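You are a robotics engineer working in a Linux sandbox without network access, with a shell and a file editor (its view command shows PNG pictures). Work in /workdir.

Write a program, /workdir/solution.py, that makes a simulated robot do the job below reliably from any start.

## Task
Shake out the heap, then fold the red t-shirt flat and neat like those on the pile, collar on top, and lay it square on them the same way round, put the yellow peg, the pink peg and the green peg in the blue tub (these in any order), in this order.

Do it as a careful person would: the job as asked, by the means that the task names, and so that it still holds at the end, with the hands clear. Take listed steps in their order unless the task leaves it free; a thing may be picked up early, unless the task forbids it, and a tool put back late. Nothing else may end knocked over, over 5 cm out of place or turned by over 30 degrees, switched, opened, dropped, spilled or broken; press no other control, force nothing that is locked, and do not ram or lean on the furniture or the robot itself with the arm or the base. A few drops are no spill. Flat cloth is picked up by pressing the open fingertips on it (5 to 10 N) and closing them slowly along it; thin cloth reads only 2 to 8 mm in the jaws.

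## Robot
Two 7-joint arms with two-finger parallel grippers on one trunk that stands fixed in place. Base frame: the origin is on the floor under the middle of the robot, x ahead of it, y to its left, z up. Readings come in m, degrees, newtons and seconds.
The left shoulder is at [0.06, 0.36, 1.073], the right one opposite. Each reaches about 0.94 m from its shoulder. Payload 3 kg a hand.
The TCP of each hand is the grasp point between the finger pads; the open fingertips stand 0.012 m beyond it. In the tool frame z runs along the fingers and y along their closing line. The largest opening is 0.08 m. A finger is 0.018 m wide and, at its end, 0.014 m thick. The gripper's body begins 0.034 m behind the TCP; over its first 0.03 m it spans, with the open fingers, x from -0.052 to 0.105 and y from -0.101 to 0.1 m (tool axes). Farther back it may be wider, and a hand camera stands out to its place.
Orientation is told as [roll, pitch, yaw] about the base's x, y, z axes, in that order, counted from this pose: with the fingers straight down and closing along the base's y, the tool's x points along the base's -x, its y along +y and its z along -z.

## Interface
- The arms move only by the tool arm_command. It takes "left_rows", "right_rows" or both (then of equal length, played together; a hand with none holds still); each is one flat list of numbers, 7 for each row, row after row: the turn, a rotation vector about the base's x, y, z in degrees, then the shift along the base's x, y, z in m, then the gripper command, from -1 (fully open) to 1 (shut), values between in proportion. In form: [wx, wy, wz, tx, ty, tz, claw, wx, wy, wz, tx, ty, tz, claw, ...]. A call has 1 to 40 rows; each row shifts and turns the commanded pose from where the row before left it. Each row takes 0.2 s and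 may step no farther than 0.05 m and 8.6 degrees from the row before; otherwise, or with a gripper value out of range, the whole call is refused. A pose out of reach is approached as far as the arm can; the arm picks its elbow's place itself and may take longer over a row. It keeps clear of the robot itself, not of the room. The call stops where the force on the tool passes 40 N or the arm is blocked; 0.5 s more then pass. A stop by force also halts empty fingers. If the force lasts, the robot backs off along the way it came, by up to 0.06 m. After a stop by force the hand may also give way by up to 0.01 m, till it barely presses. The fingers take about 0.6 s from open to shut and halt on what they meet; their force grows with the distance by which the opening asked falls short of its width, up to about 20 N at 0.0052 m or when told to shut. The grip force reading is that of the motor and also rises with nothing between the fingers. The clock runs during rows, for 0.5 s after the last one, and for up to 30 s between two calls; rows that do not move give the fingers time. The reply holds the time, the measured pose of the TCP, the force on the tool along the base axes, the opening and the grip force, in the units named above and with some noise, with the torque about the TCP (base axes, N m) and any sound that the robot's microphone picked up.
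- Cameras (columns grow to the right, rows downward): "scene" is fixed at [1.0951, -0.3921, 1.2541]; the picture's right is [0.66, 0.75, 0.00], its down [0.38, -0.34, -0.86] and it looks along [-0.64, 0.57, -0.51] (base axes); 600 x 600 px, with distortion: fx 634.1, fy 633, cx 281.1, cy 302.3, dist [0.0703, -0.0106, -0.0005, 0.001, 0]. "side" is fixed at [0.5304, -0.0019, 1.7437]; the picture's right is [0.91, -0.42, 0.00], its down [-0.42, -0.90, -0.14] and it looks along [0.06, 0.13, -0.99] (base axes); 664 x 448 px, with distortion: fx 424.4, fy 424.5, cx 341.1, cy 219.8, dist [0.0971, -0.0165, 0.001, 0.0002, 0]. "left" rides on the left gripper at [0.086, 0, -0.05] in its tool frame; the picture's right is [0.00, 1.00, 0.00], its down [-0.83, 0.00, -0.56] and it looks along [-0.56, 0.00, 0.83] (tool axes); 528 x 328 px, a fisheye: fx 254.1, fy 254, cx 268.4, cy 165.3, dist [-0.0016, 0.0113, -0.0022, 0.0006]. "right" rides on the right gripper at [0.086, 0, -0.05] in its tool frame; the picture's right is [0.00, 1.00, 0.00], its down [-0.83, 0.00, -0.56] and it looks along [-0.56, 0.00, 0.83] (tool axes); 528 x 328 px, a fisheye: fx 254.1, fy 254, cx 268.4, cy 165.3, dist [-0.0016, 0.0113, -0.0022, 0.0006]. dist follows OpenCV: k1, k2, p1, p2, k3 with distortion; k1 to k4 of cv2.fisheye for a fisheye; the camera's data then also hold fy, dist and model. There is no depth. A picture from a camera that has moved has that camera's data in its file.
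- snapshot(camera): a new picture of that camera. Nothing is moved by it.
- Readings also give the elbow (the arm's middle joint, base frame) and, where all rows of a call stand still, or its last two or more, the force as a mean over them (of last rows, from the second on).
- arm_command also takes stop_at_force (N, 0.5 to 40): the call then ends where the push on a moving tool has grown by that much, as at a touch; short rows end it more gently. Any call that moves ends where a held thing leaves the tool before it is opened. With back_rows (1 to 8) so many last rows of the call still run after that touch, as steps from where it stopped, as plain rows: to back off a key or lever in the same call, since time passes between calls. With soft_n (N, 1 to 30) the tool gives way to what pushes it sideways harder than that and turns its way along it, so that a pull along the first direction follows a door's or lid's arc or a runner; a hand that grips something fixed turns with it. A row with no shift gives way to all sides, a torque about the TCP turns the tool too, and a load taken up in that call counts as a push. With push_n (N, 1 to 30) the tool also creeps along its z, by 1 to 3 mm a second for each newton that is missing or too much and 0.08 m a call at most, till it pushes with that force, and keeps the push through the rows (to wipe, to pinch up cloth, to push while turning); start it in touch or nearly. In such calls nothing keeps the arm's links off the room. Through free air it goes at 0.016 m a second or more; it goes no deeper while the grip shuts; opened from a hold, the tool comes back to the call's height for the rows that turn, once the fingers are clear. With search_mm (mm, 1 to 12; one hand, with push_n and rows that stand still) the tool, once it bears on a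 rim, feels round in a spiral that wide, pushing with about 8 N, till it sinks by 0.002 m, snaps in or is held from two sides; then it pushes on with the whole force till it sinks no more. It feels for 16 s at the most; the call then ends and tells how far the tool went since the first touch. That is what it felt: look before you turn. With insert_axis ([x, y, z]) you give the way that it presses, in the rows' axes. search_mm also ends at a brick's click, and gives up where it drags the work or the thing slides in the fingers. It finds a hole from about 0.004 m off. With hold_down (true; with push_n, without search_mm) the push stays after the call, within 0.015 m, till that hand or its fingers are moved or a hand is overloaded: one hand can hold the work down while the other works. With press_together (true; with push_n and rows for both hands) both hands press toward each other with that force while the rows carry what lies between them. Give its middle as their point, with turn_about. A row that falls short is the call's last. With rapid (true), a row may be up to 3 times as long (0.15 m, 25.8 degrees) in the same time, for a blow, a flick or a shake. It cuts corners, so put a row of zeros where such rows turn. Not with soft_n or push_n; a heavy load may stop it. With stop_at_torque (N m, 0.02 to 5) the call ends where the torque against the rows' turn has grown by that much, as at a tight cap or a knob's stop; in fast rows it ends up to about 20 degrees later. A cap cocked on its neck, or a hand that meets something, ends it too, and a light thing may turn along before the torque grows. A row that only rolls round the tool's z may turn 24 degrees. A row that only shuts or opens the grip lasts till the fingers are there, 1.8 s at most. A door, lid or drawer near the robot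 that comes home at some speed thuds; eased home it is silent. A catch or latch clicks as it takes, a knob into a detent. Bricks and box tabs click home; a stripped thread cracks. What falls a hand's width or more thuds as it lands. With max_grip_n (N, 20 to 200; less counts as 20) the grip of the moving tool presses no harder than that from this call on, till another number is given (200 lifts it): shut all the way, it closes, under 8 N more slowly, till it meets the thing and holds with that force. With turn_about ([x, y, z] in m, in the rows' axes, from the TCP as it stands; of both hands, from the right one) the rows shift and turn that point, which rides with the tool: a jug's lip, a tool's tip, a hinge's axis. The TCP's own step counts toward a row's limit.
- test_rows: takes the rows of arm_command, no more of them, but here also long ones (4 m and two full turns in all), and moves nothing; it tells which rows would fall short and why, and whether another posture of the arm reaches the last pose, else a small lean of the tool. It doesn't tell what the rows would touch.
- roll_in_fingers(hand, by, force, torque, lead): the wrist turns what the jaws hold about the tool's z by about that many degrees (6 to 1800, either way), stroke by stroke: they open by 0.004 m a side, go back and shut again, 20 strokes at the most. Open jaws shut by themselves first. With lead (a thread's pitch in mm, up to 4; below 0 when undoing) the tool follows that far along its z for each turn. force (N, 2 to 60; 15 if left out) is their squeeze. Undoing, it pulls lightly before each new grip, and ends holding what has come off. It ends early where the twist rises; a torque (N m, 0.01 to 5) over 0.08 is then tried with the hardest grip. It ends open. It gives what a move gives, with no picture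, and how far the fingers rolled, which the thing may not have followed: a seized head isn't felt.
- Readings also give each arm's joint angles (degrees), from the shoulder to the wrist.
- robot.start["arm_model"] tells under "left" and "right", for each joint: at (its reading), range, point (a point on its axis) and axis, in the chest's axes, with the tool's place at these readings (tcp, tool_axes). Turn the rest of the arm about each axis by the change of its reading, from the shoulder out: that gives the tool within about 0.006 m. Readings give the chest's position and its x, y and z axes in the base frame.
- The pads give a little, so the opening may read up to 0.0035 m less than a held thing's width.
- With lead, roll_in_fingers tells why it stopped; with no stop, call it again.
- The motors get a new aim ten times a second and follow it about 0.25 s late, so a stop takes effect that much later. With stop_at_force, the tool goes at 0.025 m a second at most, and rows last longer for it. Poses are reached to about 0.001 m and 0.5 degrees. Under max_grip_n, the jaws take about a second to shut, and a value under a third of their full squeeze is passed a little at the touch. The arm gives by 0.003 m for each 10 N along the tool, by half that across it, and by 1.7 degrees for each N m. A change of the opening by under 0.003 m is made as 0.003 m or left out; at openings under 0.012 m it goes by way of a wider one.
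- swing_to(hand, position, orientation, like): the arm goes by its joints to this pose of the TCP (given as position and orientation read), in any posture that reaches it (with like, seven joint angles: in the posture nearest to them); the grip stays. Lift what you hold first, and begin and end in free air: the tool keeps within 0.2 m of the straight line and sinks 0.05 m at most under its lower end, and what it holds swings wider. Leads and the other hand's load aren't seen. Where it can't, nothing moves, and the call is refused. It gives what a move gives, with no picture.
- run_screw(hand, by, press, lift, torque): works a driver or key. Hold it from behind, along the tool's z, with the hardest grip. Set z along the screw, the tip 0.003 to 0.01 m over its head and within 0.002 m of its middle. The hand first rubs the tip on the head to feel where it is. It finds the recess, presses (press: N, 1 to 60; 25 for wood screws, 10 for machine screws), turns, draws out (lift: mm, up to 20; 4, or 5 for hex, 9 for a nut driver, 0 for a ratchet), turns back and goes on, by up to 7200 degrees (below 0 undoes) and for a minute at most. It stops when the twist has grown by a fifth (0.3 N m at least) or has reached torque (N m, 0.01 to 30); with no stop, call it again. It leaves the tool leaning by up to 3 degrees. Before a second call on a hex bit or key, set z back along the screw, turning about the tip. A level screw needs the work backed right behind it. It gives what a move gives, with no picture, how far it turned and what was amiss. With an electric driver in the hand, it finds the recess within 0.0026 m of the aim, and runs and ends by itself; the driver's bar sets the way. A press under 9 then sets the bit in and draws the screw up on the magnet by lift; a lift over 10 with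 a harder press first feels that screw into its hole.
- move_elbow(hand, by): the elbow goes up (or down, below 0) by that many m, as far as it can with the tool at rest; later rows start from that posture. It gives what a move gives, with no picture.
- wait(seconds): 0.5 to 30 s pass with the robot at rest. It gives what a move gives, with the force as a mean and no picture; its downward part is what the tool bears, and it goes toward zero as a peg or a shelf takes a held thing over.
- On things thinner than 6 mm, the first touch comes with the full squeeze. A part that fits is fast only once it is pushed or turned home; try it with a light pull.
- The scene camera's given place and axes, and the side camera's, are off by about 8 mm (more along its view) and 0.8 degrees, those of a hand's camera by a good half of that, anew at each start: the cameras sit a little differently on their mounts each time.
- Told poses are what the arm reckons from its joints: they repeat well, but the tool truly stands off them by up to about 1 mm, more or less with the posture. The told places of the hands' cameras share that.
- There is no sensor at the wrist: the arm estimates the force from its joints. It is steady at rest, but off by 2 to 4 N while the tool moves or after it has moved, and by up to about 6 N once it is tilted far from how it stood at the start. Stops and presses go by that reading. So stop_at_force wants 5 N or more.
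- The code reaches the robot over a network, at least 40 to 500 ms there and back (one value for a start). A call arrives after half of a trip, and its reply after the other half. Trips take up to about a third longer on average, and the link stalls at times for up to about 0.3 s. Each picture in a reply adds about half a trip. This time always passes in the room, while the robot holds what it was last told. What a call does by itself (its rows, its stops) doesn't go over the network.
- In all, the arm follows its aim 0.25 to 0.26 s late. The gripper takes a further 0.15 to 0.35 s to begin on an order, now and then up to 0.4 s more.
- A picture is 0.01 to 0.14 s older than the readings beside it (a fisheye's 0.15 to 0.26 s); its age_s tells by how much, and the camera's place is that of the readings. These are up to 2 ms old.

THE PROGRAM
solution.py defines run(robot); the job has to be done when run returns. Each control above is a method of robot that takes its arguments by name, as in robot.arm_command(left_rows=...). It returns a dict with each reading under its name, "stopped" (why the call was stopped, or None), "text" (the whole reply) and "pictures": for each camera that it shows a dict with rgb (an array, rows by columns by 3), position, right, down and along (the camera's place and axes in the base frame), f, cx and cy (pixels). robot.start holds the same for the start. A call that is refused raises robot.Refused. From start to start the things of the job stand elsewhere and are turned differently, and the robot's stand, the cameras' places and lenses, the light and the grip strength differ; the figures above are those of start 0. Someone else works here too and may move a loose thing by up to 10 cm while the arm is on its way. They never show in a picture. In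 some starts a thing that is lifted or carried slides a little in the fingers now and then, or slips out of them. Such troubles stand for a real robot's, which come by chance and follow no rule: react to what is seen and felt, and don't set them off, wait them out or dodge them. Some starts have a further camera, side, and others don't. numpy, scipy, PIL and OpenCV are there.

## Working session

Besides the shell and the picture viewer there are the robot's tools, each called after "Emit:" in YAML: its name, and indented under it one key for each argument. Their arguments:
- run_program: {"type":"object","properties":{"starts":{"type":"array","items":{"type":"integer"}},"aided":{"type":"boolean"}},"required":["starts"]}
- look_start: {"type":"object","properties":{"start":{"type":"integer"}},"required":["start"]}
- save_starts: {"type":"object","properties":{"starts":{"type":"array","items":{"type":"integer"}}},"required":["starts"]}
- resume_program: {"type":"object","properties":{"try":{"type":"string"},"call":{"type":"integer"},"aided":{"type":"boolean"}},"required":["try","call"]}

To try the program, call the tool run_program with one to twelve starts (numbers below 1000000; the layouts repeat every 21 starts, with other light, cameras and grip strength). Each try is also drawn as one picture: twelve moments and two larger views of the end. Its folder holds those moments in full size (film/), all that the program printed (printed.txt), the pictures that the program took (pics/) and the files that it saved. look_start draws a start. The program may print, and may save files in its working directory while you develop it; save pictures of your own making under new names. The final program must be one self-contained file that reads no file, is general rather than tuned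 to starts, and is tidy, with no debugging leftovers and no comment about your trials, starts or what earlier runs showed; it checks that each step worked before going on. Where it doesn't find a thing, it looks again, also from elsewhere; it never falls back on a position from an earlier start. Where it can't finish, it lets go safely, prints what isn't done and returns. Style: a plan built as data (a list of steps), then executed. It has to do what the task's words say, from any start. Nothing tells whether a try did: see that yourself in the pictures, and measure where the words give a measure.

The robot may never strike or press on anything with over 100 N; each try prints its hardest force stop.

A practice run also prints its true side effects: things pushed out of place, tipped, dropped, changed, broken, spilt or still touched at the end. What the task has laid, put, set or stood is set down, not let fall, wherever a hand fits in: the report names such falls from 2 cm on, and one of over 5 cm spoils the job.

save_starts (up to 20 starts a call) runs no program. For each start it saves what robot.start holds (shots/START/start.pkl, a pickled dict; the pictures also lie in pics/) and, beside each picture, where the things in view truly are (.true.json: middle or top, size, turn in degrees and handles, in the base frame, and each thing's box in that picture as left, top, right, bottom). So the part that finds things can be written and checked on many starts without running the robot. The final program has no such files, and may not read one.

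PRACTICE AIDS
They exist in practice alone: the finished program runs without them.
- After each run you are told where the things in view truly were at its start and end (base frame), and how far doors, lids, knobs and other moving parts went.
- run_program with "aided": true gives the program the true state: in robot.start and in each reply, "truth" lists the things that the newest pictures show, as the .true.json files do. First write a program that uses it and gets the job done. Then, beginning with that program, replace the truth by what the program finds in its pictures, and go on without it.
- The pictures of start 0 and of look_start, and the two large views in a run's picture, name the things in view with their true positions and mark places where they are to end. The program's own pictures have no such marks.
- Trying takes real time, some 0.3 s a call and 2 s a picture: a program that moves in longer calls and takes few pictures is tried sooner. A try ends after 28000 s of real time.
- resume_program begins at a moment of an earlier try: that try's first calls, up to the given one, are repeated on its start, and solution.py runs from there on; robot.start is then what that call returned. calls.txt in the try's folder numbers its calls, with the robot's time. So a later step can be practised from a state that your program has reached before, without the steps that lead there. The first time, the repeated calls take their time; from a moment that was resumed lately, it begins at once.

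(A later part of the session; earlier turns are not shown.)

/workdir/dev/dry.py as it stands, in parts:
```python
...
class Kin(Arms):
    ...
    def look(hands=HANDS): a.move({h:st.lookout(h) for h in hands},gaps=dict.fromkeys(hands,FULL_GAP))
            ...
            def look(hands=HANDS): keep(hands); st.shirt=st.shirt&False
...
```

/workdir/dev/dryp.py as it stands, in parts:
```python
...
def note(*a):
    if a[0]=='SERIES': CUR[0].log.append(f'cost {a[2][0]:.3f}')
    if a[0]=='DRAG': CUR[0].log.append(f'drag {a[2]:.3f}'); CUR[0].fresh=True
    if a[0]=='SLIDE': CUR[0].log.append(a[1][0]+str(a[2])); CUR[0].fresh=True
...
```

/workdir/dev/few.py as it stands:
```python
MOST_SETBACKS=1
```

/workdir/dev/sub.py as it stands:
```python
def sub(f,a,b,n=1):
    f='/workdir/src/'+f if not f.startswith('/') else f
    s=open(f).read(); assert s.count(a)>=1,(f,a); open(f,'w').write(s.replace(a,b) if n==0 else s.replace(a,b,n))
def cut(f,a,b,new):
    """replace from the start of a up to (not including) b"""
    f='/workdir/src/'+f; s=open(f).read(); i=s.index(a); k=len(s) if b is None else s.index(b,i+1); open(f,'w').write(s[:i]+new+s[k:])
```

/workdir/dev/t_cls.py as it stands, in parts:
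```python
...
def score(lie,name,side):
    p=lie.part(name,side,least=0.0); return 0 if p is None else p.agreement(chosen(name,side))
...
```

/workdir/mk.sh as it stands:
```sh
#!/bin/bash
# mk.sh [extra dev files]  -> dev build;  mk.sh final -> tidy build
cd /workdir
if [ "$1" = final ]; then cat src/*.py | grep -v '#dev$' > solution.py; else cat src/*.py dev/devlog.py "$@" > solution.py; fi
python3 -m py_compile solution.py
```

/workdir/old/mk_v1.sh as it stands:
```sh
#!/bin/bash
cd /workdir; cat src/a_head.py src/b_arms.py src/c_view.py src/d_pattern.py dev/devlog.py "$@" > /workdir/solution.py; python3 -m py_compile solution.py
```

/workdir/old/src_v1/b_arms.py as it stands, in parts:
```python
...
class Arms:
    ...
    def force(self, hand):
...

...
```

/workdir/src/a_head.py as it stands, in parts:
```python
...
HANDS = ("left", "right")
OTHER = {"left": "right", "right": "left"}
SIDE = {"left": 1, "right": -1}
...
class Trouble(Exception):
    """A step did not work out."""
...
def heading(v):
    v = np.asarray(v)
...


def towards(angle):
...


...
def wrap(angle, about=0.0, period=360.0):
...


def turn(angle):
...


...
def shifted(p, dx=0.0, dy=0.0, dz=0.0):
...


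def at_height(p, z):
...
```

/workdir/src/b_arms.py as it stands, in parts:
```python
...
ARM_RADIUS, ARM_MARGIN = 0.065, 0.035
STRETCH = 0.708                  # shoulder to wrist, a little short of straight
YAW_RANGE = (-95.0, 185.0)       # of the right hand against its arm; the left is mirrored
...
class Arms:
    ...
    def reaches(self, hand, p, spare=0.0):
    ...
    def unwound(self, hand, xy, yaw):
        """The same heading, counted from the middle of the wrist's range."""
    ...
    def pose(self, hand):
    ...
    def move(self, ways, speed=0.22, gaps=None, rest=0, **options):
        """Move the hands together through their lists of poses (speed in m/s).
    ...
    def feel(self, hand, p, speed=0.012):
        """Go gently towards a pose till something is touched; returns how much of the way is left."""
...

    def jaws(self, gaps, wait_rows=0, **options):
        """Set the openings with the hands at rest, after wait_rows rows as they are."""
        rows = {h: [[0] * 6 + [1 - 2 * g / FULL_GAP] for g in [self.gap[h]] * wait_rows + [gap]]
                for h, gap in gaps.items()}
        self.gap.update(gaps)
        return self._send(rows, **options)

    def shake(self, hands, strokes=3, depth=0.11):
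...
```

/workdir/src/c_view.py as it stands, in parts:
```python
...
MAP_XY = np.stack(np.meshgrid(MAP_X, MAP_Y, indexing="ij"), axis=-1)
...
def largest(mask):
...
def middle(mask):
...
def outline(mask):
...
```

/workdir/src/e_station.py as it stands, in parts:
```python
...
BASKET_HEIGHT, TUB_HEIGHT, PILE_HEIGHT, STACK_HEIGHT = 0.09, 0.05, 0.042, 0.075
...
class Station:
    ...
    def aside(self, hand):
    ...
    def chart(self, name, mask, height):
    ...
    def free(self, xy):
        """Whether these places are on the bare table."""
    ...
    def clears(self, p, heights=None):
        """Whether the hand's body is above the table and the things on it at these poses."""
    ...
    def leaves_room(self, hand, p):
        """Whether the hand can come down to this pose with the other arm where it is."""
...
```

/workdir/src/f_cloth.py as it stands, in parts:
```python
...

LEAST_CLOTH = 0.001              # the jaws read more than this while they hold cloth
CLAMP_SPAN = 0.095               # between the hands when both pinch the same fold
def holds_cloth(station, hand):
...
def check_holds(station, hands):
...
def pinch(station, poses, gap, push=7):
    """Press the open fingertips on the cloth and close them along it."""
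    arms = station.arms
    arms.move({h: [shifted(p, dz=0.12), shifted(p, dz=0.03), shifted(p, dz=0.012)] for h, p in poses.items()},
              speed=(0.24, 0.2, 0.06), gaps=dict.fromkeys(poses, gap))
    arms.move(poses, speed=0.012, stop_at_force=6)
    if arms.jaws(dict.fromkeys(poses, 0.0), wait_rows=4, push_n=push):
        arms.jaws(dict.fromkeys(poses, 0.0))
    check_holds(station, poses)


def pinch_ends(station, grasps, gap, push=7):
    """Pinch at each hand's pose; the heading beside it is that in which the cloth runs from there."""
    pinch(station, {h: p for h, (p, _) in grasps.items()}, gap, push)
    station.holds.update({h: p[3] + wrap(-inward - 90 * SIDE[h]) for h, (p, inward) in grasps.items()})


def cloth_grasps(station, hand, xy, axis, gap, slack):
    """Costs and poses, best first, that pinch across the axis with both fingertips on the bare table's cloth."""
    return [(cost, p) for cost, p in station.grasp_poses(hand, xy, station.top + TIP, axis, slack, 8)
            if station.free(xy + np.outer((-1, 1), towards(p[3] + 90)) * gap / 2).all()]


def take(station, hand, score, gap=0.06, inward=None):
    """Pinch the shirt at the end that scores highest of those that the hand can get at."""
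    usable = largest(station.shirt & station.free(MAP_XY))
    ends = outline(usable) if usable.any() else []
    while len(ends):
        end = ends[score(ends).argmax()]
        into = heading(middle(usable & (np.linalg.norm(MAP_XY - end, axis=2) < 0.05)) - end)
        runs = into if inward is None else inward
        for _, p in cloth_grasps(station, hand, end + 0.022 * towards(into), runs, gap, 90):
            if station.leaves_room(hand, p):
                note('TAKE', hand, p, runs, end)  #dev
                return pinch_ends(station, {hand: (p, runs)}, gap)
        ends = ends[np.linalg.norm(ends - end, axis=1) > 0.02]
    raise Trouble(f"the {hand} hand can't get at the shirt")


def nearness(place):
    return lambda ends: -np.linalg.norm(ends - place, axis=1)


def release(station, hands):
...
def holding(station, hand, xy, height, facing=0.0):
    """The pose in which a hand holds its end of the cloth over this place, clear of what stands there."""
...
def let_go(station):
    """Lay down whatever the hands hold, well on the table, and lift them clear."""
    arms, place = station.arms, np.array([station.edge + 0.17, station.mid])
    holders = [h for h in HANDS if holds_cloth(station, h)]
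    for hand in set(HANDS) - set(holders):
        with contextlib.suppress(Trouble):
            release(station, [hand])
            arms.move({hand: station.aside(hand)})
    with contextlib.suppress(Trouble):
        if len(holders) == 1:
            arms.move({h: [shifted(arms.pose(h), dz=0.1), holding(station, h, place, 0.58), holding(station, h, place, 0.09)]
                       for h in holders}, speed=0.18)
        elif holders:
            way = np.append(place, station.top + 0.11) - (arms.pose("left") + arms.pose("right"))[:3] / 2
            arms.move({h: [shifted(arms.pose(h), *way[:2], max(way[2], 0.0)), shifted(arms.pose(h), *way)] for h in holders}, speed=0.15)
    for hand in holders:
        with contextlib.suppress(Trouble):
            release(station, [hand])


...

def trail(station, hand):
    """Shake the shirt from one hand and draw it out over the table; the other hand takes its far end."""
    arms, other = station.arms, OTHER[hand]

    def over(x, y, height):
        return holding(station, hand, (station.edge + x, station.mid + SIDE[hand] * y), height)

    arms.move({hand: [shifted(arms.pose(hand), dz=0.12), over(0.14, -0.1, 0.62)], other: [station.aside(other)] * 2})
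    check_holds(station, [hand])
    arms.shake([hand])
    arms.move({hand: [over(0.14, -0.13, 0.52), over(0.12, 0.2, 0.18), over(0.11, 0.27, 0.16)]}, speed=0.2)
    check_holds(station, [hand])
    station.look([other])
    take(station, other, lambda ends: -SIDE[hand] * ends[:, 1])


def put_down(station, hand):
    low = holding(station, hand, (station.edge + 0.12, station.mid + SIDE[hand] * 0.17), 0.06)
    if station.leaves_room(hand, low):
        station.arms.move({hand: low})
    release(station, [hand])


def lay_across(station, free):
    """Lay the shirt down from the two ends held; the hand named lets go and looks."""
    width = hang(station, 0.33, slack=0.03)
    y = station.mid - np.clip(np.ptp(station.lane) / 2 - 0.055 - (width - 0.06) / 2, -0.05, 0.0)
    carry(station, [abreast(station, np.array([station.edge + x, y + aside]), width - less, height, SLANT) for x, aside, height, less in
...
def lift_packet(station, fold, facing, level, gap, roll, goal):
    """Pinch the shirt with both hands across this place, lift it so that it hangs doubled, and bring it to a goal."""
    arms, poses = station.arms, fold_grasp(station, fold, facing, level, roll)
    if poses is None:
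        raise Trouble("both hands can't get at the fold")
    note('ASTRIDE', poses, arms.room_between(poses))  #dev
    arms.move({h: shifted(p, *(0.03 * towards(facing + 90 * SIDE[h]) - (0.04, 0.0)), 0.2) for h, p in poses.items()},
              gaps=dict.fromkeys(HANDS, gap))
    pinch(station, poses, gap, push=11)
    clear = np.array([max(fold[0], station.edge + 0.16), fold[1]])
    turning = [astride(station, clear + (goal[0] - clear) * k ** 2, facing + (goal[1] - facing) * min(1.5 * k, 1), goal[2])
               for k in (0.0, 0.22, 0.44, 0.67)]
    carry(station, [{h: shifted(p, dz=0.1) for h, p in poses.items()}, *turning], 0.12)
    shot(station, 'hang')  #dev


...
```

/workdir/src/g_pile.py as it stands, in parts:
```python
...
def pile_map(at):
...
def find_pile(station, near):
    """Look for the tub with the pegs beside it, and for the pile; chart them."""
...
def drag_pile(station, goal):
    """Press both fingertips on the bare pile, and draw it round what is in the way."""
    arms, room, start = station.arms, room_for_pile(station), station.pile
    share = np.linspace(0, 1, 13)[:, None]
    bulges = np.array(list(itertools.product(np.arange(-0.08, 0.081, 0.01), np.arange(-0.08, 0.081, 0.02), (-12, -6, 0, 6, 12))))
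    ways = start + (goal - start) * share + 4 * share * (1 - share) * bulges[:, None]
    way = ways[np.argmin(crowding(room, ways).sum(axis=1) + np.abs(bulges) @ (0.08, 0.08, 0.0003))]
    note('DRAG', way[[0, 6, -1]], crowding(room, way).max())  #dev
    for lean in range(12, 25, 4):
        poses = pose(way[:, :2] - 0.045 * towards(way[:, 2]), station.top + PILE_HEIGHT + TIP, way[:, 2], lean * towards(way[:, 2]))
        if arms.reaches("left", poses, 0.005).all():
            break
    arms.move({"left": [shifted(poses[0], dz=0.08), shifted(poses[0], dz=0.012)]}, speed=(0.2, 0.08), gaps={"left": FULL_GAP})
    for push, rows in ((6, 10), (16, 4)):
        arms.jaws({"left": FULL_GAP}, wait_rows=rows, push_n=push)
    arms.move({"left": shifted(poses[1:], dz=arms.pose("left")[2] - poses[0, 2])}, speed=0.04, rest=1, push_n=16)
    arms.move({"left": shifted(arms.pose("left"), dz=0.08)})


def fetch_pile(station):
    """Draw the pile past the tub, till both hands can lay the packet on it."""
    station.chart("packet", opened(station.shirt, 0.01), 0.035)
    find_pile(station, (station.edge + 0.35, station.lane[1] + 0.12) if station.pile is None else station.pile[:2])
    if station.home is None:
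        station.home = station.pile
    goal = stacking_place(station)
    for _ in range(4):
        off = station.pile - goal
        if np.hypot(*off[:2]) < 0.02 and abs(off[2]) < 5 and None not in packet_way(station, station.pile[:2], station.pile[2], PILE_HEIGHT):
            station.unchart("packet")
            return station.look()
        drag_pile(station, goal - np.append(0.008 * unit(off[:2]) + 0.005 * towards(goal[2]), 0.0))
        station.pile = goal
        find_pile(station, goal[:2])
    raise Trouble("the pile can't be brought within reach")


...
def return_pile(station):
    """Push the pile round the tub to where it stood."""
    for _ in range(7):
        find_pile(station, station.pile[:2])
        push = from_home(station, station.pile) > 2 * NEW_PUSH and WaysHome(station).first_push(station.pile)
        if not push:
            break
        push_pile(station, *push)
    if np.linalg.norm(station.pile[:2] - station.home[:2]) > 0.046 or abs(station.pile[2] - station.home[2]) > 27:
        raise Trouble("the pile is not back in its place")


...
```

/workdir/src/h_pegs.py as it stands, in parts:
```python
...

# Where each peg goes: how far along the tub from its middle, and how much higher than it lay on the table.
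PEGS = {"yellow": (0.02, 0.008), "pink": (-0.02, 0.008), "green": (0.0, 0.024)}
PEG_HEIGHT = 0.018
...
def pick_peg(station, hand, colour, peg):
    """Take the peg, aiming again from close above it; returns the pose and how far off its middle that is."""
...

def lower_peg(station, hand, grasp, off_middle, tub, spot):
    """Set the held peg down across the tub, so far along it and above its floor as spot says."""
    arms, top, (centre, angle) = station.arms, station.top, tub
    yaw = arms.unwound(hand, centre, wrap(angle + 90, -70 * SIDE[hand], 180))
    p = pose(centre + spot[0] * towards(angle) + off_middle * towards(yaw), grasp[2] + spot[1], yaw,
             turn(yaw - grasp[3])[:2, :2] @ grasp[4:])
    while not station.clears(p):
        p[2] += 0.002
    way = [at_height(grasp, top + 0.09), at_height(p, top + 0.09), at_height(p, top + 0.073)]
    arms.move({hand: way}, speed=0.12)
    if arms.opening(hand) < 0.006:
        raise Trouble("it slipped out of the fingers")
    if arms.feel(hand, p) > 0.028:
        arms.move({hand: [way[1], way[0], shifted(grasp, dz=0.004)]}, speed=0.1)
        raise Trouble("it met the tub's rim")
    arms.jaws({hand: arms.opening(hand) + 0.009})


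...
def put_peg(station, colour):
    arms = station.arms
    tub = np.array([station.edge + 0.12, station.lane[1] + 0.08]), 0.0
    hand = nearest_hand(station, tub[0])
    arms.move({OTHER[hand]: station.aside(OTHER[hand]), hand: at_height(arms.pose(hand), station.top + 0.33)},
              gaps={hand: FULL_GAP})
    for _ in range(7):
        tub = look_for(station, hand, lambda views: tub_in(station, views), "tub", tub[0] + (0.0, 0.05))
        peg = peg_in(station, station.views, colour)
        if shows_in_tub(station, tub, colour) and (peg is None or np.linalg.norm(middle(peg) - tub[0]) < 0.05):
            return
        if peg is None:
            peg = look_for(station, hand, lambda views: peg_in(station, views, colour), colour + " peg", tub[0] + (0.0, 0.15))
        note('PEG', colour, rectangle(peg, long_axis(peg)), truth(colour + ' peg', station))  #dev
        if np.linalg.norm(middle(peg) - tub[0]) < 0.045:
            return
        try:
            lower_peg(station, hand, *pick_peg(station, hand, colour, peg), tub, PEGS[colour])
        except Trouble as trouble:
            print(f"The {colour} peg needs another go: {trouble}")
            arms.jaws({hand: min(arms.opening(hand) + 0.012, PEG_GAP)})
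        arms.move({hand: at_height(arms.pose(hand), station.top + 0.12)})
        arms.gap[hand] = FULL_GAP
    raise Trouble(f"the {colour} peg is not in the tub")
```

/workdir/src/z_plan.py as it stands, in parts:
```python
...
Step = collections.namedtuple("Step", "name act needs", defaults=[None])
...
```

```bash
cd /workdir; cat > /tmp/e.py <<'E'
exec(open('/workdir/dev/sub.py').read())
sub('f_cloth.py','LEAST_CLOTH = 0.001              #','LEAST_CLOTH = 0.0016             #')
sub('f_cloth.py','''        arms.jaws(dict.fromkeys(poses, 0.0))
    check_holds(station, poses)
''','''        arms.jaws(dict.fromkeys(poses, 0.0))
''')
cut('f_cloth.py','def pinch_ends','def cloth_grasps','''def pinch_ends(station, grasps, gap, push=7):
    """Pinch at each hand's pose, and farther in after a miss; the heading beside it is that in which the cloth runs."""
    missed = list(grasps)
    for deeper in (0.0, 0.008, 0.016):
        pinch(station, {h: shifted(grasps[h][0], *deeper * towards(grasps[h][1])) for h in missed}, gap, push + 150 * deeper)
        missed = [h for h in missed if not holds_cloth(station, h)]
        if not missed:
            break
        release(station, missed)
    check_holds(station, grasps)
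    station.holds.update({h: p[3] + wrap(-inward - 90 * SIDE[h]) for h, (p, inward) in grasps.items()})


''')
cut('f_cloth.py','def take(','def nearness','''def end_grasp(station, hand, score, gap=0.06, inward=None):
    """The grasp at the shirt's end that scores highest of those that the hand can get at, or None."""
    usable = largest(station.shirt & station.free(MAP_XY))
    ends = outline(usable) if usable.any() else []
    while len(ends):
        end = ends[score(ends).argmax()]
        into = heading(middle(usable & (np.linalg.norm(MAP_XY - end, axis=2) < 0.05)) - end)
        runs = into if inward is None else inward
        for _, p in cloth_grasps(station, hand, end + 0.022 * towards(into), runs, gap, 90):
            if station.leaves_room(hand, p):
                return p, runs
        ends = ends[np.linalg.norm(ends - end, axis=1) > 0.02]
    return None


def take(station, hand, score, gap=0.06, inward=None):
    grasp = end_grasp(station, hand, score, gap, inward)
    if grasp is None:
        raise Trouble(f"the {hand} hand can't get at the shirt")
    note('TAKE', hand, *grasp)  #dev
    pinch_ends(station, {hand: grasp}, gap)


''')
cut('f_cloth.py','def trail(','def put_down','''def trail(station, hand):
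    """Shake the shirt from one hand and draw it out over the table; the other hand takes its far end."""
    arms, other = station.arms, OTHER[hand]

    def over(x, y, height):
        return holding(station, hand, (station.edge + x, station.mid + SIDE[hand] * y), height)

    def farthest(ends):
        return -SIDE[hand] * ends[:, 1]

    for _ in range(3):
        arms.move({hand: [shifted(arms.pose(hand), dz=0.12), over(0.14, -0.1, 0.62)], other: [station.aside(other)] * 2})
        check_holds(station, [hand])
        arms.shake([hand])
        arms.move({hand: [over(0.14, -0.13, 0.52), over(0.12, 0.2, 0.18), over(0.11, 0.27, 0.16)]}, speed=0.2)
        check_holds(station, [hand])
        station.look([other])
        if end_grasp(station, other, farthest):
            return take(station, other, farthest)
        put_down(station, hand)
        arms.move({other: station.aside(other)})
        station.look([hand])
        take(station, hand, farthest)
    raise Trouble("the shirt does not hang long enough for both hands")


''')
sub('f_cloth.py','''    pinch(station, poses, gap, push=11)
''','''    pinch(station, poses, gap, push=11)
    check_holds(station, HANDS)
''')
sub('b_arms.py','''    def jaws(self''','''    def bear_down(self, hand, force):
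        """Lower the hand on to what is just under it, till it presses with this force."""
        self.feel(hand, shifted(self.pose(hand), dz=-0.03))
        for _ in range(6):
            missing = force - self.last[hand + "_force"][2]
            if missing < 2:
                break
            self.move({hand: shifted(self.pose(hand), dz=-missing / STIFFNESS)}, speed=0.01, rest=2)

    def jaws(self''')
sub('b_arms.py','''STRETCH = ''','''STIFFNESS = 1800                 # N/m, of a hand that presses on folded cloth
STRETCH = ''')
cut('g_pile.py','''    for push, rows in ((6, 10)''','''def fetch_pile''','''    with contextlib.suppress(Trouble):
        arms.bear_down("left", 17)
        arms.move({"left": shifted(poses[1:], dz=arms.pose("left")[2] - poses[0, 2])}, speed=0.04, rest=1)
    end = arms.pose("left")
    station.pile = way[np.linalg.norm(poses[:, :2] - end[:2], axis=1).argmin()]
    arms.move({"left": shifted(end, dz=0.08)})


''')
sub('g_pile.py','''        station.pile = goal
        find_pile(station, goal[:2])''','''        find_pile(station, station.pile[:2])''')
sub('h_pegs.py','''# Where each peg goes: how far along the tub from its middle, and how much higher than it lay on the table.
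PEGS = {"yellow": (0.02, 0.008), "pink": (-0.02, 0.008), "green": (0.0, 0.024)}''','''# Where each peg goes: how far aside of the tub's middle, and how much higher than it lay on the table.
PEGS = {"yellow": (0.019, 0.007), "pink": (-0.019, 0.007), "green": (0.0, 0.02)}''')
cut('h_pegs.py','def lower_peg','''    way = [at_height(grasp''','''def peg_release(station, hand, grasp, off_middle, tub, spot):
    """The pose that sets the held peg down in the tub: across it, unless the pile keeps the hand too high that way."""
    arms, (centre, angle) = station.arms, tub

    def lowest(yaw, aside, rise):
        p = pose(centre + aside * towards(yaw + 90) + off_middle * towards(yaw), grasp[2] + rise, yaw,
                 turn(yaw - grasp[3])[:2, :2] @ grasp[4:])
        while not station.clears(p):
            p[2] += 0.002
        return p

    yaws = arms.unwound(hand, centre, wrap(angle + 90, -90 * SIDE[hand], 180) - SIDE[hand] * np.arange(0, 91, 15))
    yaw = min(yaws, key=lambda yaw: max(lowest(yaw, *other)[2] for other in PEGS.values())
              + (not arms.reaches(hand, lowest(yaw, *spot))))
    return lowest(yaw, *spot)


def lower_peg(station, hand, grasp, p):
    """Carry the held peg from the pose of its grasp to that of its release."""
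    arms, top = station.arms, station.top
''')
sub('h_pegs.py','''            lower_peg(station, hand, *pick_peg(station, hand, colour, peg), tub, PEGS[colour])
''','''            grasp, off_middle = pick_peg(station, hand, colour, peg)
            lower_peg(station, hand, grasp, peg_release(station, hand, grasp, off_middle, tub, PEGS[colour]))
''')
E
python3 /tmp/e.py; ./mk.sh dev/few.py; cat dev/dryp.py
```

```text
exec(open('/workdir/dev/dry.py').read().split("if __name__")[0])
rng=np.random.default_rng(int(os.environ.get('SEED',1)))
def find_pile(st,near):
    if st.fresh:
        st.pile=st.pile+np.r_[rng.normal(0,0.004,2),rng.normal(0,1.5)]; st.fresh=False
    st.log.append(f'({st.pile[0]:.3f},{st.pile[1]:.3f},{st.pile[2]:.0f})')
    st.chart('pile',pile_map(st.pile),STACK_HEIGHT if st.under_shirt is not None else PILE_HEIGHT); return st.pile
def note(*a):
    if a[0]=='SERIES': CUR[0].log.append(f'cost {a[2][0]:.3f}')
    if a[0]=='DRAG': CUR[0].log.append(f'drag {a[2]:.3f}'); CUR[0].fresh=True
    if a[0]=='SLIDE': CUR[0].log.append(a[1][0]+str(a[2])); CUR[0].fresh=True
CUR=[None]
def packet_place(st):
    first = max(min(st.lane[1] - 0.125, 0.11) - 0.235, st.lane[0] + 0.115)
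    for y in np.arange(first,st.mid+0.01,0.01):
        place=np.array([st.edge+0.138,y])
        if None not in packet_way(st,place,0.0) and fold_grasp(st, place - (0.095, 0.012), 0.0, 0.0, 4.0): return place
def ready(n):
    st=setup(n); CUR[0]=st; st.fresh=False; st.arms.sliding=True; st.log=[]; st.things.pop('low things'); place=packet_place(st)
    st.chart('tub',rect_map(*st.T['blue tub']),0.05); st.chart('pegs',np.any([rect_map(*v) for k,v in st.T.items() if k.endswith('peg')],axis=0),0.018)
    c,a,_=st.T['folded green t-shirt']; st.pile=np.r_[c[:2],a+90]; st.shirt=rect_map(place,0,[0.226,0.2]); st.look=lambda:None
    return st
if __name__=='__main__':
  for n in map(int,sys.argv[1:]):
    st=ready(n); t0=time.time(); home=st.pile
    try:
        fetch_pile(st); st.log.append('|')
        st.under_shirt=np.zeros(3); return_pile(st); r='ok'
    except Trouble as e: r='TROUBLE '+str(e)
    print(n,home.round(2),*st.log,'off',(st.pile-home).round(3),r,'%.0fs'%(time.time()-t0),flush=True)
```

```bash
cd /workdir; cat > dev/e24.py <<'E'
def drag_test(st):
    find_pile(st,(st.edge+0.35,st.lane[1]+0.12)); home=st.home=st.pile
    for goal in (home+(0.02,-0.09,-20),home+(-0.02,0,0)):
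        drag_pile(st,goal); find_pile(st,st.pile[:2]); note('ERR',st.pile-goal)
    st.chart('pile',pile_map(st.pile),STACK_HEIGHT)
PLAN=[PLAN[0],Step('drag',drag_test),*PLAN[-3:]]
MOST_SETBACKS=0
E
./mk.sh dev/e24.py
```

```text
(no output)
```

Emit:
run_program:
  starts: [15,17,18]
  aided: true

```text
start 15: the program ran to its end; ended at 146 s after 92 calls; force stops 0; side effects: none; picture: runs/044_start15/film.png
truly, at the start (base frame, m): small red t-shirt middle [0.773, 0.059, 0.772], its own corners (two of the hem, then the upper outer ends) [[0.694, 0.055, 0.741], [0.766, 0.064, 0.741], [0.822, -0.039, 0.741], [0.718, 0.136, 0.741]], the middle of its top edge [0.857, 0.037, 0.745], 21% lying open; yellow peg middle [0.55, 0.538, 0.749], turned -135.0 degrees; peg tub top [0.621, 0.331, 0.744], turned -85.0 degrees; pink peg middle [0.632, 0.492, 0.749], turned -108.0 degrees; green peg middle [0.685, 0.522, 0.749], turned -86.0 degrees; blue tub middle [0.621, 0.331, 0.765], turned -85.0 degrees
truly, at the end (base frame, m): small red t-shirt middle [0.773, 0.059, 0.772], its own corners (two of the hem, then the upper outer ends) [[0.694, 0.055, 0.741], [0.766, 0.064, 0.741], [0.822, -0.039, 0.741], [0.718, 0.136, 0.741]], the middle of its top edge [0.857, 0.037, 0.745], 21% lying open; yellow peg middle [0.637, 0.327, 0.753], turned -117.0 degrees; peg tub top [0.621, 0.331, 0.744], turned -85.0 degrees; pink peg middle [0.6, 0.34, 0.753], turned -102.0 degrees; green peg middle [0.617, 0.332, 0.771], turned -128.0 degrees; blue tub middle [0.621, 0.331, 0.765], turned -85.0 degrees; washing basket middle [0.789, -0.318, 0.785], turned 15.0 degrees
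Done.

start 17: the program ran to its end; ended at 138 s after 87 calls; force stops 1, the hardest at 40 N; side effects: yellow peg was let fall 3 cm into its place; picture: runs/044_start17/film.png
truly, at the start (base frame, m): small red t-shirt middle [0.77, -0.013, 0.775], its own corners (two of the hem, then the upper outer ends) [[0.763, -0.057, 0.741], [0.743, -0.007, 0.742], [0.761, 0.102, 0.741], [0.828, -0.053, 0.741]], the middle of its top edge [0.771, 0.016, 0.796], 18% lying open; yellow peg middle [0.572, 0.502, 0.749], turned -94.0 degrees; peg tub top [0.62, 0.369, 0.744], turned -88.0 degrees; pink peg middle [0.63, 0.51, 0.749], turned -99.0 degrees; green peg middle [0.684, 0.504, 0.749], turned -100.0 degrees; blue tub middle [0.62, 0.369, 0.765], turned -88.0 degrees
truly, at the end (base frame, m): small red t-shirt middle [0.77, -0.013, 0.775], its own corners (two of the hem, then the upper outer ends) [[0.763, -0.057, 0.741], [0.743, -0.007, 0.742], [0.761, 0.102, 0.741], [0.828, -0.053, 0.741]], the middle of its top edge [0.771, 0.016, 0.796], 18% lying open; yellow peg middle [0.629, 0.351, 0.753], turned -156.0 degrees; peg tub top [0.62, 0.369, 0.744], turned -88.0 degrees; pink peg middle [0.607, 0.386, 0.753], turned -143.0 degrees; green peg middle [0.619, 0.37, 0.753], turned -149.0 degrees; blue tub middle [0.62, 0.369, 0.765], turned -88.0 degrees; washing basket middle [0.754, -0.389, 0.785], turned 7.0 degrees
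Done.

start 18: the program ran to its end; ended at 186 s after 99 calls; force stops 0; side effects: none; picture: runs/044_start18/film.png
truly, at the start (base frame, m): small red t-shirt middle [0.77, -0.113, 0.775], its own corners (two of the hem, then the upper outer ends) [[0.763, -0.157, 0.741], [0.743, -0.107, 0.742], [0.761, 0.002, 0.741], [0.828, -0.153, 0.741]], the middle of its top edge [0.771, -0.084, 0.796], 18% lying open; yellow peg middle [0.552, 0.372, 0.749], turned 74.0 degrees; peg tub top [0.616, 0.187, 0.744], turned -75.0 degrees; pink peg middle [0.615, 0.399, 0.749], turned -77.0 degrees; green peg middle [0.682, 0.352, 0.749], turned -86.0 degrees; blue tub middle [0.616, 0.187, 0.765], turned -75.0 degrees
truly, at the end (base frame, m): small red t-shirt middle [0.77, -0.113, 0.775], its own corners (two of the hem, then the upper outer ends) [[0.763, -0.157, 0.741], [0.743, -0.107, 0.742], [0.761, 0.002, 0.741], [0.828, -0.153, 0.741]], the middle of its top edge [0.771, -0.084, 0.796], 18% lying open; yellow peg middle [0.628, 0.183, 0.753], turned 59.0 degrees; peg tub top [0.616, 0.188, 0.744], turned -75.0 degrees; pink peg middle [0.595, 0.202, 0.753], turned -122.0 degrees; green peg middle [0.614, 0.189, 0.771], turned -78.0 degrees; blue tub middle [0.616, 0.188, 0.765], turned -75.0 degrees; washing basket middle [0.733, -0.472, 0.785], turned -3.0 degrees
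The green peg needs another go: no hand fits round the peg
The green peg needs another go: no hand fits round the peg
Done.
```

```bash
cd /workdir; for s in 17 18; do echo == $s; awk '/STEP drag/{f=1} f' runs/044_start$s/log.txt | sed 's/E\[[^]]*\] J\[[^]]*\]//g; s/w=[0-9]*//' | grep -v "DUMP\|^TUB" | cut -c1-200 | head -$((s==17?52:24)); done; grep -h ERR runs/044*/log.txt; awk '/STEP put the green/{f=1} f' runs/044_start18/log.txt | sed 's/E\[[^]]*\] J\[[^]]*\]//g; s/w=[0-9]*//' | cut -c1-220
```

```text
== 17
STEP drag 15.2
  #10 t=18.1   R[ 0.548 -0.378  1.12 ][ 0  0 60]F[-0.1  0.1 -0.8] 80.0mm 0.2N   
  #11 t=19.2   L[0.55  0.306 1.161][0 0 0]F[ 0.4 -1.3  0.7] 80.0mm 0.0N   
  #13 t=21.8   L[0.754 0.356 1.12 ][0 0 0]F[ 0.4 -1.2  2.3] 80.0mm 0.1N   
PILE [  0.855   0.333 -10.305] ('truly', array([0.858, 0.335, 0.771]), np.float64(-101.0)) ('truly', array([0.859, 0.331, 0.75 ]), np.float64(-102.0))
DRAG [[  0.855   0.333 -10.305]
 [  0.865   0.288 -20.305]
 [  0.875   0.243 -30.305]] 0.0
  #15 t=25.2   L[0.811 0.341 0.807][  0 -12 -10]F[ 0.7 -0.4  0.4] 80.0mm 0.2N   
  #16 t=27.3  {'stop_at_force': 6} L[0.81  0.341 0.795][  0 -12 -10]F[-1.5 -1.8  2.6] 80.0mm 0.0N  stopped in row 8 (left hand): the force on the tool changed by as much as was asked; the commanded po
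  #17 t=29.1   L[0.81  0.341 0.79 ][  0 -12 -10]F[-1.7 -0.6  8. ] 80.0mm 0.0N   
  #18 t=30.6   L[0.81  0.341 0.789][  0 -12 -10]F[-3.9  0.  15.5] 80.0mm 0.1N   
  #19 t=31.9   L[0.816 0.332 0.791][  0 -12 -13]F[-1.2 -1.3  4.9] 80.0mm 0.1N  stopped in row 4 (left hand): the force on the tool passed its limit at 40 N (the readings are from after the stop); the 
  #20 t=33.0   L[0.816 0.333 0.87 ][  0 -12 -13]F[ 0.  -0.7  0.6] 80.0mm 0.0N   
  #21 t=34.5   R[ 0.547 -0.38   1.121][ 0  0 60]F[-0.5  0.  -0.9] 80.0mm 0.1N   
  #22 t=37.1   L[0.551 0.305 1.161][0 0 0]F[ 0.2 -2.1 -0.1] 80.0mm 0.1N   
  #24 t=39.7   L[0.743 0.325 1.12 ][0 0 0]F[ 0.4 -1.3  1.3] 80.0mm 0.0N   
PILE [  0.86    0.325 -12.804] ('truly', array([0.863, 0.327, 0.771]), np.float64(-103.0)) ('truly', array([0.863, 0.324, 0.75 ]), np.float64(-104.0))
ERR [-0.015  0.082 17.501]
DRAG [[  0.86    0.325 -12.804]
 [  0.848   0.329 -11.555]
 [  0.835   0.333 -10.305]] 0.0
  #26 t=43.1   L[0.817 0.335 0.808][  0 -12 -13]F[ 0.9 -0.1  1.7] 80.0mm 0.0N   
  #27 t=45.4  {'stop_at_force': 6} L[0.816 0.336 0.794][  0 -12 -13]F[ 1.8 -0.9  2.3] 80.0mm 0.1N  stopped in row 9 (left hand): the force on the tool changed by as much as was asked; the commanded po
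  #28 t=47.4   L[0.816 0.335 0.789][  0 -12 -13]F[-4.5  1.1 10.9] 80.0mm 0.1N   
  #29 t=48.7   L[0.816 0.335 0.789][  0 -12 -13]F[-3.7  0.5 14.2] 80.0mm 0.1N   
  #30 t=49.9   L[0.816 0.335 0.788][  0 -12 -13]F[-4.7  0.6 16.2] 80.0mm 0.0N   
  #31 t=53.1   L[0.795 0.34  0.789][  0 -12 -10]F[ 6.2 -3.2 16. ] 80.0mm 0.1N   
  #32 t=54.2   L[0.792 0.341 0.86 ][  0 -12 -10]F[ 0.9 -0.8  0.3] 80.0mm 0.1N   
  #33 t=55.0   R[ 0.547 -0.379  1.121][ 0  0 60]F[-1.6 -1.9 -0.2] 80.0mm 0.0N   
  #34 t=57.6   L[0.55  0.307 1.162][0 0 0]F[-0.5 -0.5  2.6] 80.0mm 0.1N   
  #36 t=60.2   L[0.725 0.332 1.12 ][0 0 0]F[ 0.5 -0.3  0.9] 80.0mm 0.0N   
PILE [  0.838   0.334 -11.31 ] ('truly', array([0.841, 0.334, 0.771]), np.float64(-101.0)) ('truly', array([0.842, 0.33 , 0.75 ]), np.float64(-102.0))
ERR [ 0.003  0.001 -1.005]
STEP put the yellow peg in the tub 60.2
  #38 t=61.5   L[0.725 0.331 1.071][0 0 0]F[ 0.8 -0.6  1.5] 80.0mm 0.0N  R[ 0.547 -0.379  1.121][ 0  0 60]F[-0.7 -0.6 -0.8] 80.0mm 0.1N   
  #39 t=64.7   L[0.636 0.464 1.07 ][  0   0 -90]F[ 0.5 -0.5  0.2] 80.0mm 0.0N   
PEG yellow (array([0.569, 0.504]), np.float64(84.2894058227539), array([0.09 , 0.031])) ('truly', array([0.572, 0.502, 0.749]), np.float64(-94.0))
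  #41 t=67.2   L[0.569 0.495 0.881][  0   0 -96]F[-0.2 -1.5  0.3] 80.0mm 0.1N   
  #43 t=69.1   L[0.574 0.504 0.783][  0   0 -90]F[ 0.1 -1.   1. ] 40.0mm 0.1N   
  #44 t=71.9  {'stop_at_force': 6} L[0.574 0.504 0.757][  0   0 -90]F[ 0.5 -0.3  0.9] 40.0mm 0.1N   
  #45 t=73.1   L[0.574 0.504 0.757][  0   0 -90]F[ 0.4 -0.4  1.1] 17.3mm 40.0N   
  #46 t=76.5   L[0.63  0.354 0.813][   0    0 -147]F[ 0.5 -0.6  0.7] 17.3mm 40.1N   
  #47 t=79.4  {'stop_at_force': 6} L[0.63  0.353 0.787][   0    0 -148]F[ 0.3 -1.8  1.6] 17.3mm 40.2N   
  #48 t=80.6   L[0.63  0.353 0.787][   0    0 -148]F[ 0.3 -1.9  1.7] 26.3mm 0.0N   
  #49 t=81.6   L[0.63  0.354 0.86 ][   0    0 -148]F[-0.1  0.3  0.2] 26.3mm 0.1N   
  #50 t=84.0   L[0.62  0.519 1.072][  0   0 -90]F[ 0.3 -1.1  0.1] 79.6mm 0.1N   
STEP put the pink peg in the tub 84.0
  #52 t=85.3   L[0.62  0.518 1.07 ][  0   0 -90]F[ 0.2 -0.8  0.6] 79.6mm 0.0N  R[ 0.547 -0.379  1.12 ][ 0  0 60]F[-0.5 -1.1 -0.1] 80.0mm 0.1N   
  #53 t=86.5   L[0.637 0.465 1.071][  0   0 -90]F[-0.1 -1.8  1.2] 79.6mm 0.0N   
PEG pink (array([0.629, 0.512]), np.float64(81.8698959350586), array([0.095, 0.032])) ('truly', array([0.63 , 0.51 , 0.749]), np.float64(-99.0))
  #55 t=89.2   L[0.629 0.503 0.881][  0   0 -98]F[ 0.2 -0.6  0.9] 79.6mm 0.0N   
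== 18
STEP drag 18.2
  #10 t=21.5   R[ 0.542 -0.477  1.119][ 0  0 60]F[-0.4  0.1 -0.1] 80.0mm 0.1N   
  #11 t=22.7   L[0.546 0.184 1.16 ][0 0 0]F[-0.7 -0.6  0.6] 80.0mm 0.0N   
  #13 t=25.8   L[0.747 0.234 1.118][0 0 0]F[ 0.1 -0.6  0.1] 80.0mm 0.0N   
PILE [ 0.878  0.275 -6.633] ('truly', array([0.887, 0.281, 0.771]), np.float64(-97.0)) ('truly', array([0.888, 0.276, 0.75 ]), np.float64(-98.0))
DRAG [[  0.878   0.275  -6.633]
 [  0.888   0.23  -16.633]
 [  0.898   0.185 -26.633]] 0.0
  #15 t=29.9   L[0.833 0.28  0.807][  0 -12  -7]F[1.1 0.3 0.4] 80.0mm 0.1N   
  #16 t=32.3  {'stop_at_force': 6} L[0.834 0.28  0.795][  0 -12  -7]F[-2.5 -0.5  1.9] 80.0mm 0.2N  stopped in row 8 (left hand): the force on the tool changed by as much as was asked; the commanded po
  #17 t=34.5   L[0.833 0.281 0.79 ][  0 -12  -7]F[-2.3  0.   8.4] 80.0mm 0.0N   
  #18 t=36.4   L[0.834 0.28  0.789][  0 -12  -7]F[-4.9 -0.2 14.9] 80.0mm 0.1N   
  #19 t=37.9   L[0.834 0.28  0.789][  0 -12  -7]F[-6.  -0.1 17.2] 80.0mm 0.1N   
  #20 t=41.3   L[0.86  0.209 0.789][  0 -12 -26]F[-0.9  5.1 14.9] 79.3mm 0.0N   
  #21 t=42.6   L[0.858 0.206 0.86 ][  0 -12 -26]F[ 0.3  0.4 -0.2] 80.0mm 0.1N   
  #22 t=44.4   R[ 0.54  -0.479  1.119][ 0  0 60]F[-0.7  0.9  0.5] 80.0mm 0.0N   
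  #23 t=47.5   L[0.544 0.185 1.159][0 0 0]F[ 0.7 -0.4  1.1] 80.0mm 0.1N   
  #25 t=51.0   L[0.784 0.185 1.119][0 0 0]F[-0.1  0.7  0.1] 80.0mm 0.0N   
PILE [  0.902   0.19  -25.974] ('truly', array([0.91 , 0.194, 0.771]), np.float64(-115.0)) ('truly', array([0.909, 0.199, 0.75 ]), np.float64(-117.0))
ERR [0.004 0.005 0.658]
DRAG [[  0.902   0.19  -25.974]
 [  0.88    0.233 -16.303]
 [  0.858   0.275  -6.633]] 0.0
  #27 t=55.1   L[0.862 0.209 0.806][  0 -12 -26]F[-0.1 -0.3  0.8] 80.0mm 0.0N   
ERR [0.004 0.004 0.173]
ERR [-0.     0.001 -0.751]
ERR [-0.015  0.082 17.501]
ERR [ 0.003  0.001 -1.005]
ERR [0.004 0.005 0.658]
ERR [0.    0.001 0.292]
STEP put the green peg in the tub 133.8
  #67 t=136.0   L[0.615 0.344 1.069][  0   0 -90]F[ 1.8 -1.4  0.1] 80.0mm 0.1N  R[ 0.541 -0.478  1.12 ][ 0  0 60]F[ 1.  -0.5  0.7] 80.0mm 0.0N   
  #68 t=137.2   L[0.631 0.343 1.07 ][  0   0 -90]F[ 0.   0.2 -0.5] 80.0mm 0.1N   
DUMP v15_over call 69 
TUB [0.615 0.195] 15.422160148620605 [0.135 0.113] ('truly', array([0.616, 0.188, 0.765]), np.float64(-75.0))
PEG green (array([0.679, 0.355]), np.float64(94.76364183425903), array([0.092, 0.033])) ('truly', array([0.682, 0.352, 0.749]), np.float64(-86.0))
  #70 t=140.3   L[0.677 0.383 0.88 ][  0 -10 -70]F[-1.   0.2 -0.1] 80.0mm 0.1N   
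DUMP v16_hover call 71 
  #72 t=142.7   L[0.676 0.383 0.88 ][  0 -10 -70]F[-1.   0.   0.1] 40.0mm 0.0N   
  #73 t=143.7   L[0.676 0.383 0.86 ][  0 -10 -70]F[ 0.1 -0.1 -0.2] 40.0mm 0.0N   
  #74 t=146.0   L[0.615 0.344 1.069][  0   0 -90]F[ 0.6 -0.5 -0.3] 80.0mm 0.1N   
DUMP v17_over call 75 
TUB [0.614 0.195] 14.931416511535645 [0.136 0.113] ('truly', array([0.616, 0.188, 0.765]), np.float64(-75.0))
PEG green (array([0.68 , 0.356]), np.float64(97.12501668930054), array([0.092, 0.033])) ('truly', array([0.682, 0.352, 0.749]), np.float64(-86.0))
  #76 t=149.2   L[0.677 0.384 0.879][  0 -10 -68]F[ 0.   0.  -0.3] 80.0mm 0.1N   
DUMP v18_hover call 77 
  #78 t=151.3   L[0.677 0.384 0.879][  0 -10 -68]F[-0.7 -0.4 -0.2] 40.0mm 0.0N   
  #79 t=152.5   L[0.677 0.384 0.859][  0 -10 -68]F[ 0.3  0.  -0.3] 40.0mm 0.1N   
  #80 t=154.8   L[0.615 0.344 1.07 ][  0   0 -90]F[-1.  -0.3 -0.1] 80.0mm 0.3N   
DUMP v19_over call 81 
TUB [0.615 0.196] 15.255118370056152 [0.136 0.113] ('truly', array([0.616, 0.188, 0.765]), np.float64(-75.0))
PEG green (array([0.681, 0.356]), np.float64(96.34019184112549), array([0.092, 0.034])) ('truly', array([0.682, 0.352, 0.749]), np.float64(-86.0))
  #82 t=158.0   L[0.678 0.384 0.879][  0 -10 -68]F[ 0.  -1.9  0.1] 80.0mm 0.1N   
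DUMP v20_hover call 83 
  #84 t=160.7   L[0.678 0.382 0.783][  0   0 -66]F[-1.1 -0.7 -0.5] 40.0mm 0.0N   
  #85 t=163.7  {'stop_at_force': 6} L[0.678 0.383 0.755][  0   0 -66]F[-0.5 -1.2  0.1] 40.0mm 0.0N   
  #86 t=165.2   L[0.678 0.383 0.755][  0   0 -66]F[-1.1  0.   0.3] 22.0mm 27.3N   
  #87 t=168.8   L[0.608 0.223 0.813][  0   0 -74]F[-0.1 -2.3 -1.4] 22.0mm 27.0N   
  #88 t=172.8  {'stop_at_force': 6} L[0.608 0.223 0.777][  0   0 -75]F[-1.  -0.9 -0.3] 22.0mm 27.2N   
  #89 t=174.3   L[0.608 0.223 0.777][  0   0 -75]F[-1.  -0.6 -0.1] 31.0mm 0.2N   
  #90 t=175.5   L[0.608 0.223 0.859][  0   0 -75]F[-0.2  0.2 -1.5] 31.0mm 0.1N   
  #91 t=177.8   L[0.615 0.345 1.07 ][  0   0 -90]F[-0.2  0.8 -2.4] 79.6mm 0.1N   
DUMP v21_over call 92 
TUB [0.615 0.196] 14.743562698364258 [0.136 0.113] ('truly', array([0.616, 0.188, 0.765]), np.float64(-75.0))
  #93 t=179.8   L[0.615 0.345 1.07 ][  0   0 -90]F[-0.3  1.3 -2.2] 79.6mm 0.1N   
  #94 t=180.9   L[0.615 0.345 1.07 ][  0   0 -90]F[-0.4  1.1 -2.4] 79.6mm 0.0N   
  #95 t=182.6   L[0.541 0.243 1.119][  0   0 -60]F[ 0.2  0.  -1.2] 79.6mm 0.1N   
  #96 t=183.6   R[ 0.541 -0.478  1.12 ][ 0  0 60]F[0.4 0.9 1.6] 80.0mm 0.0N   
  #97 t=184.7   R[ 0.541 -0.478  1.12 ][ 0  0 60]F[0.5 0.8 1.6] 80.0mm 0.0N   
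  #98 t=185.8   R[ 0.541 -0.478  1.12 ][ 0  0 60]F[0.5 0.6 1.6] 80.0mm 0.1N   
```

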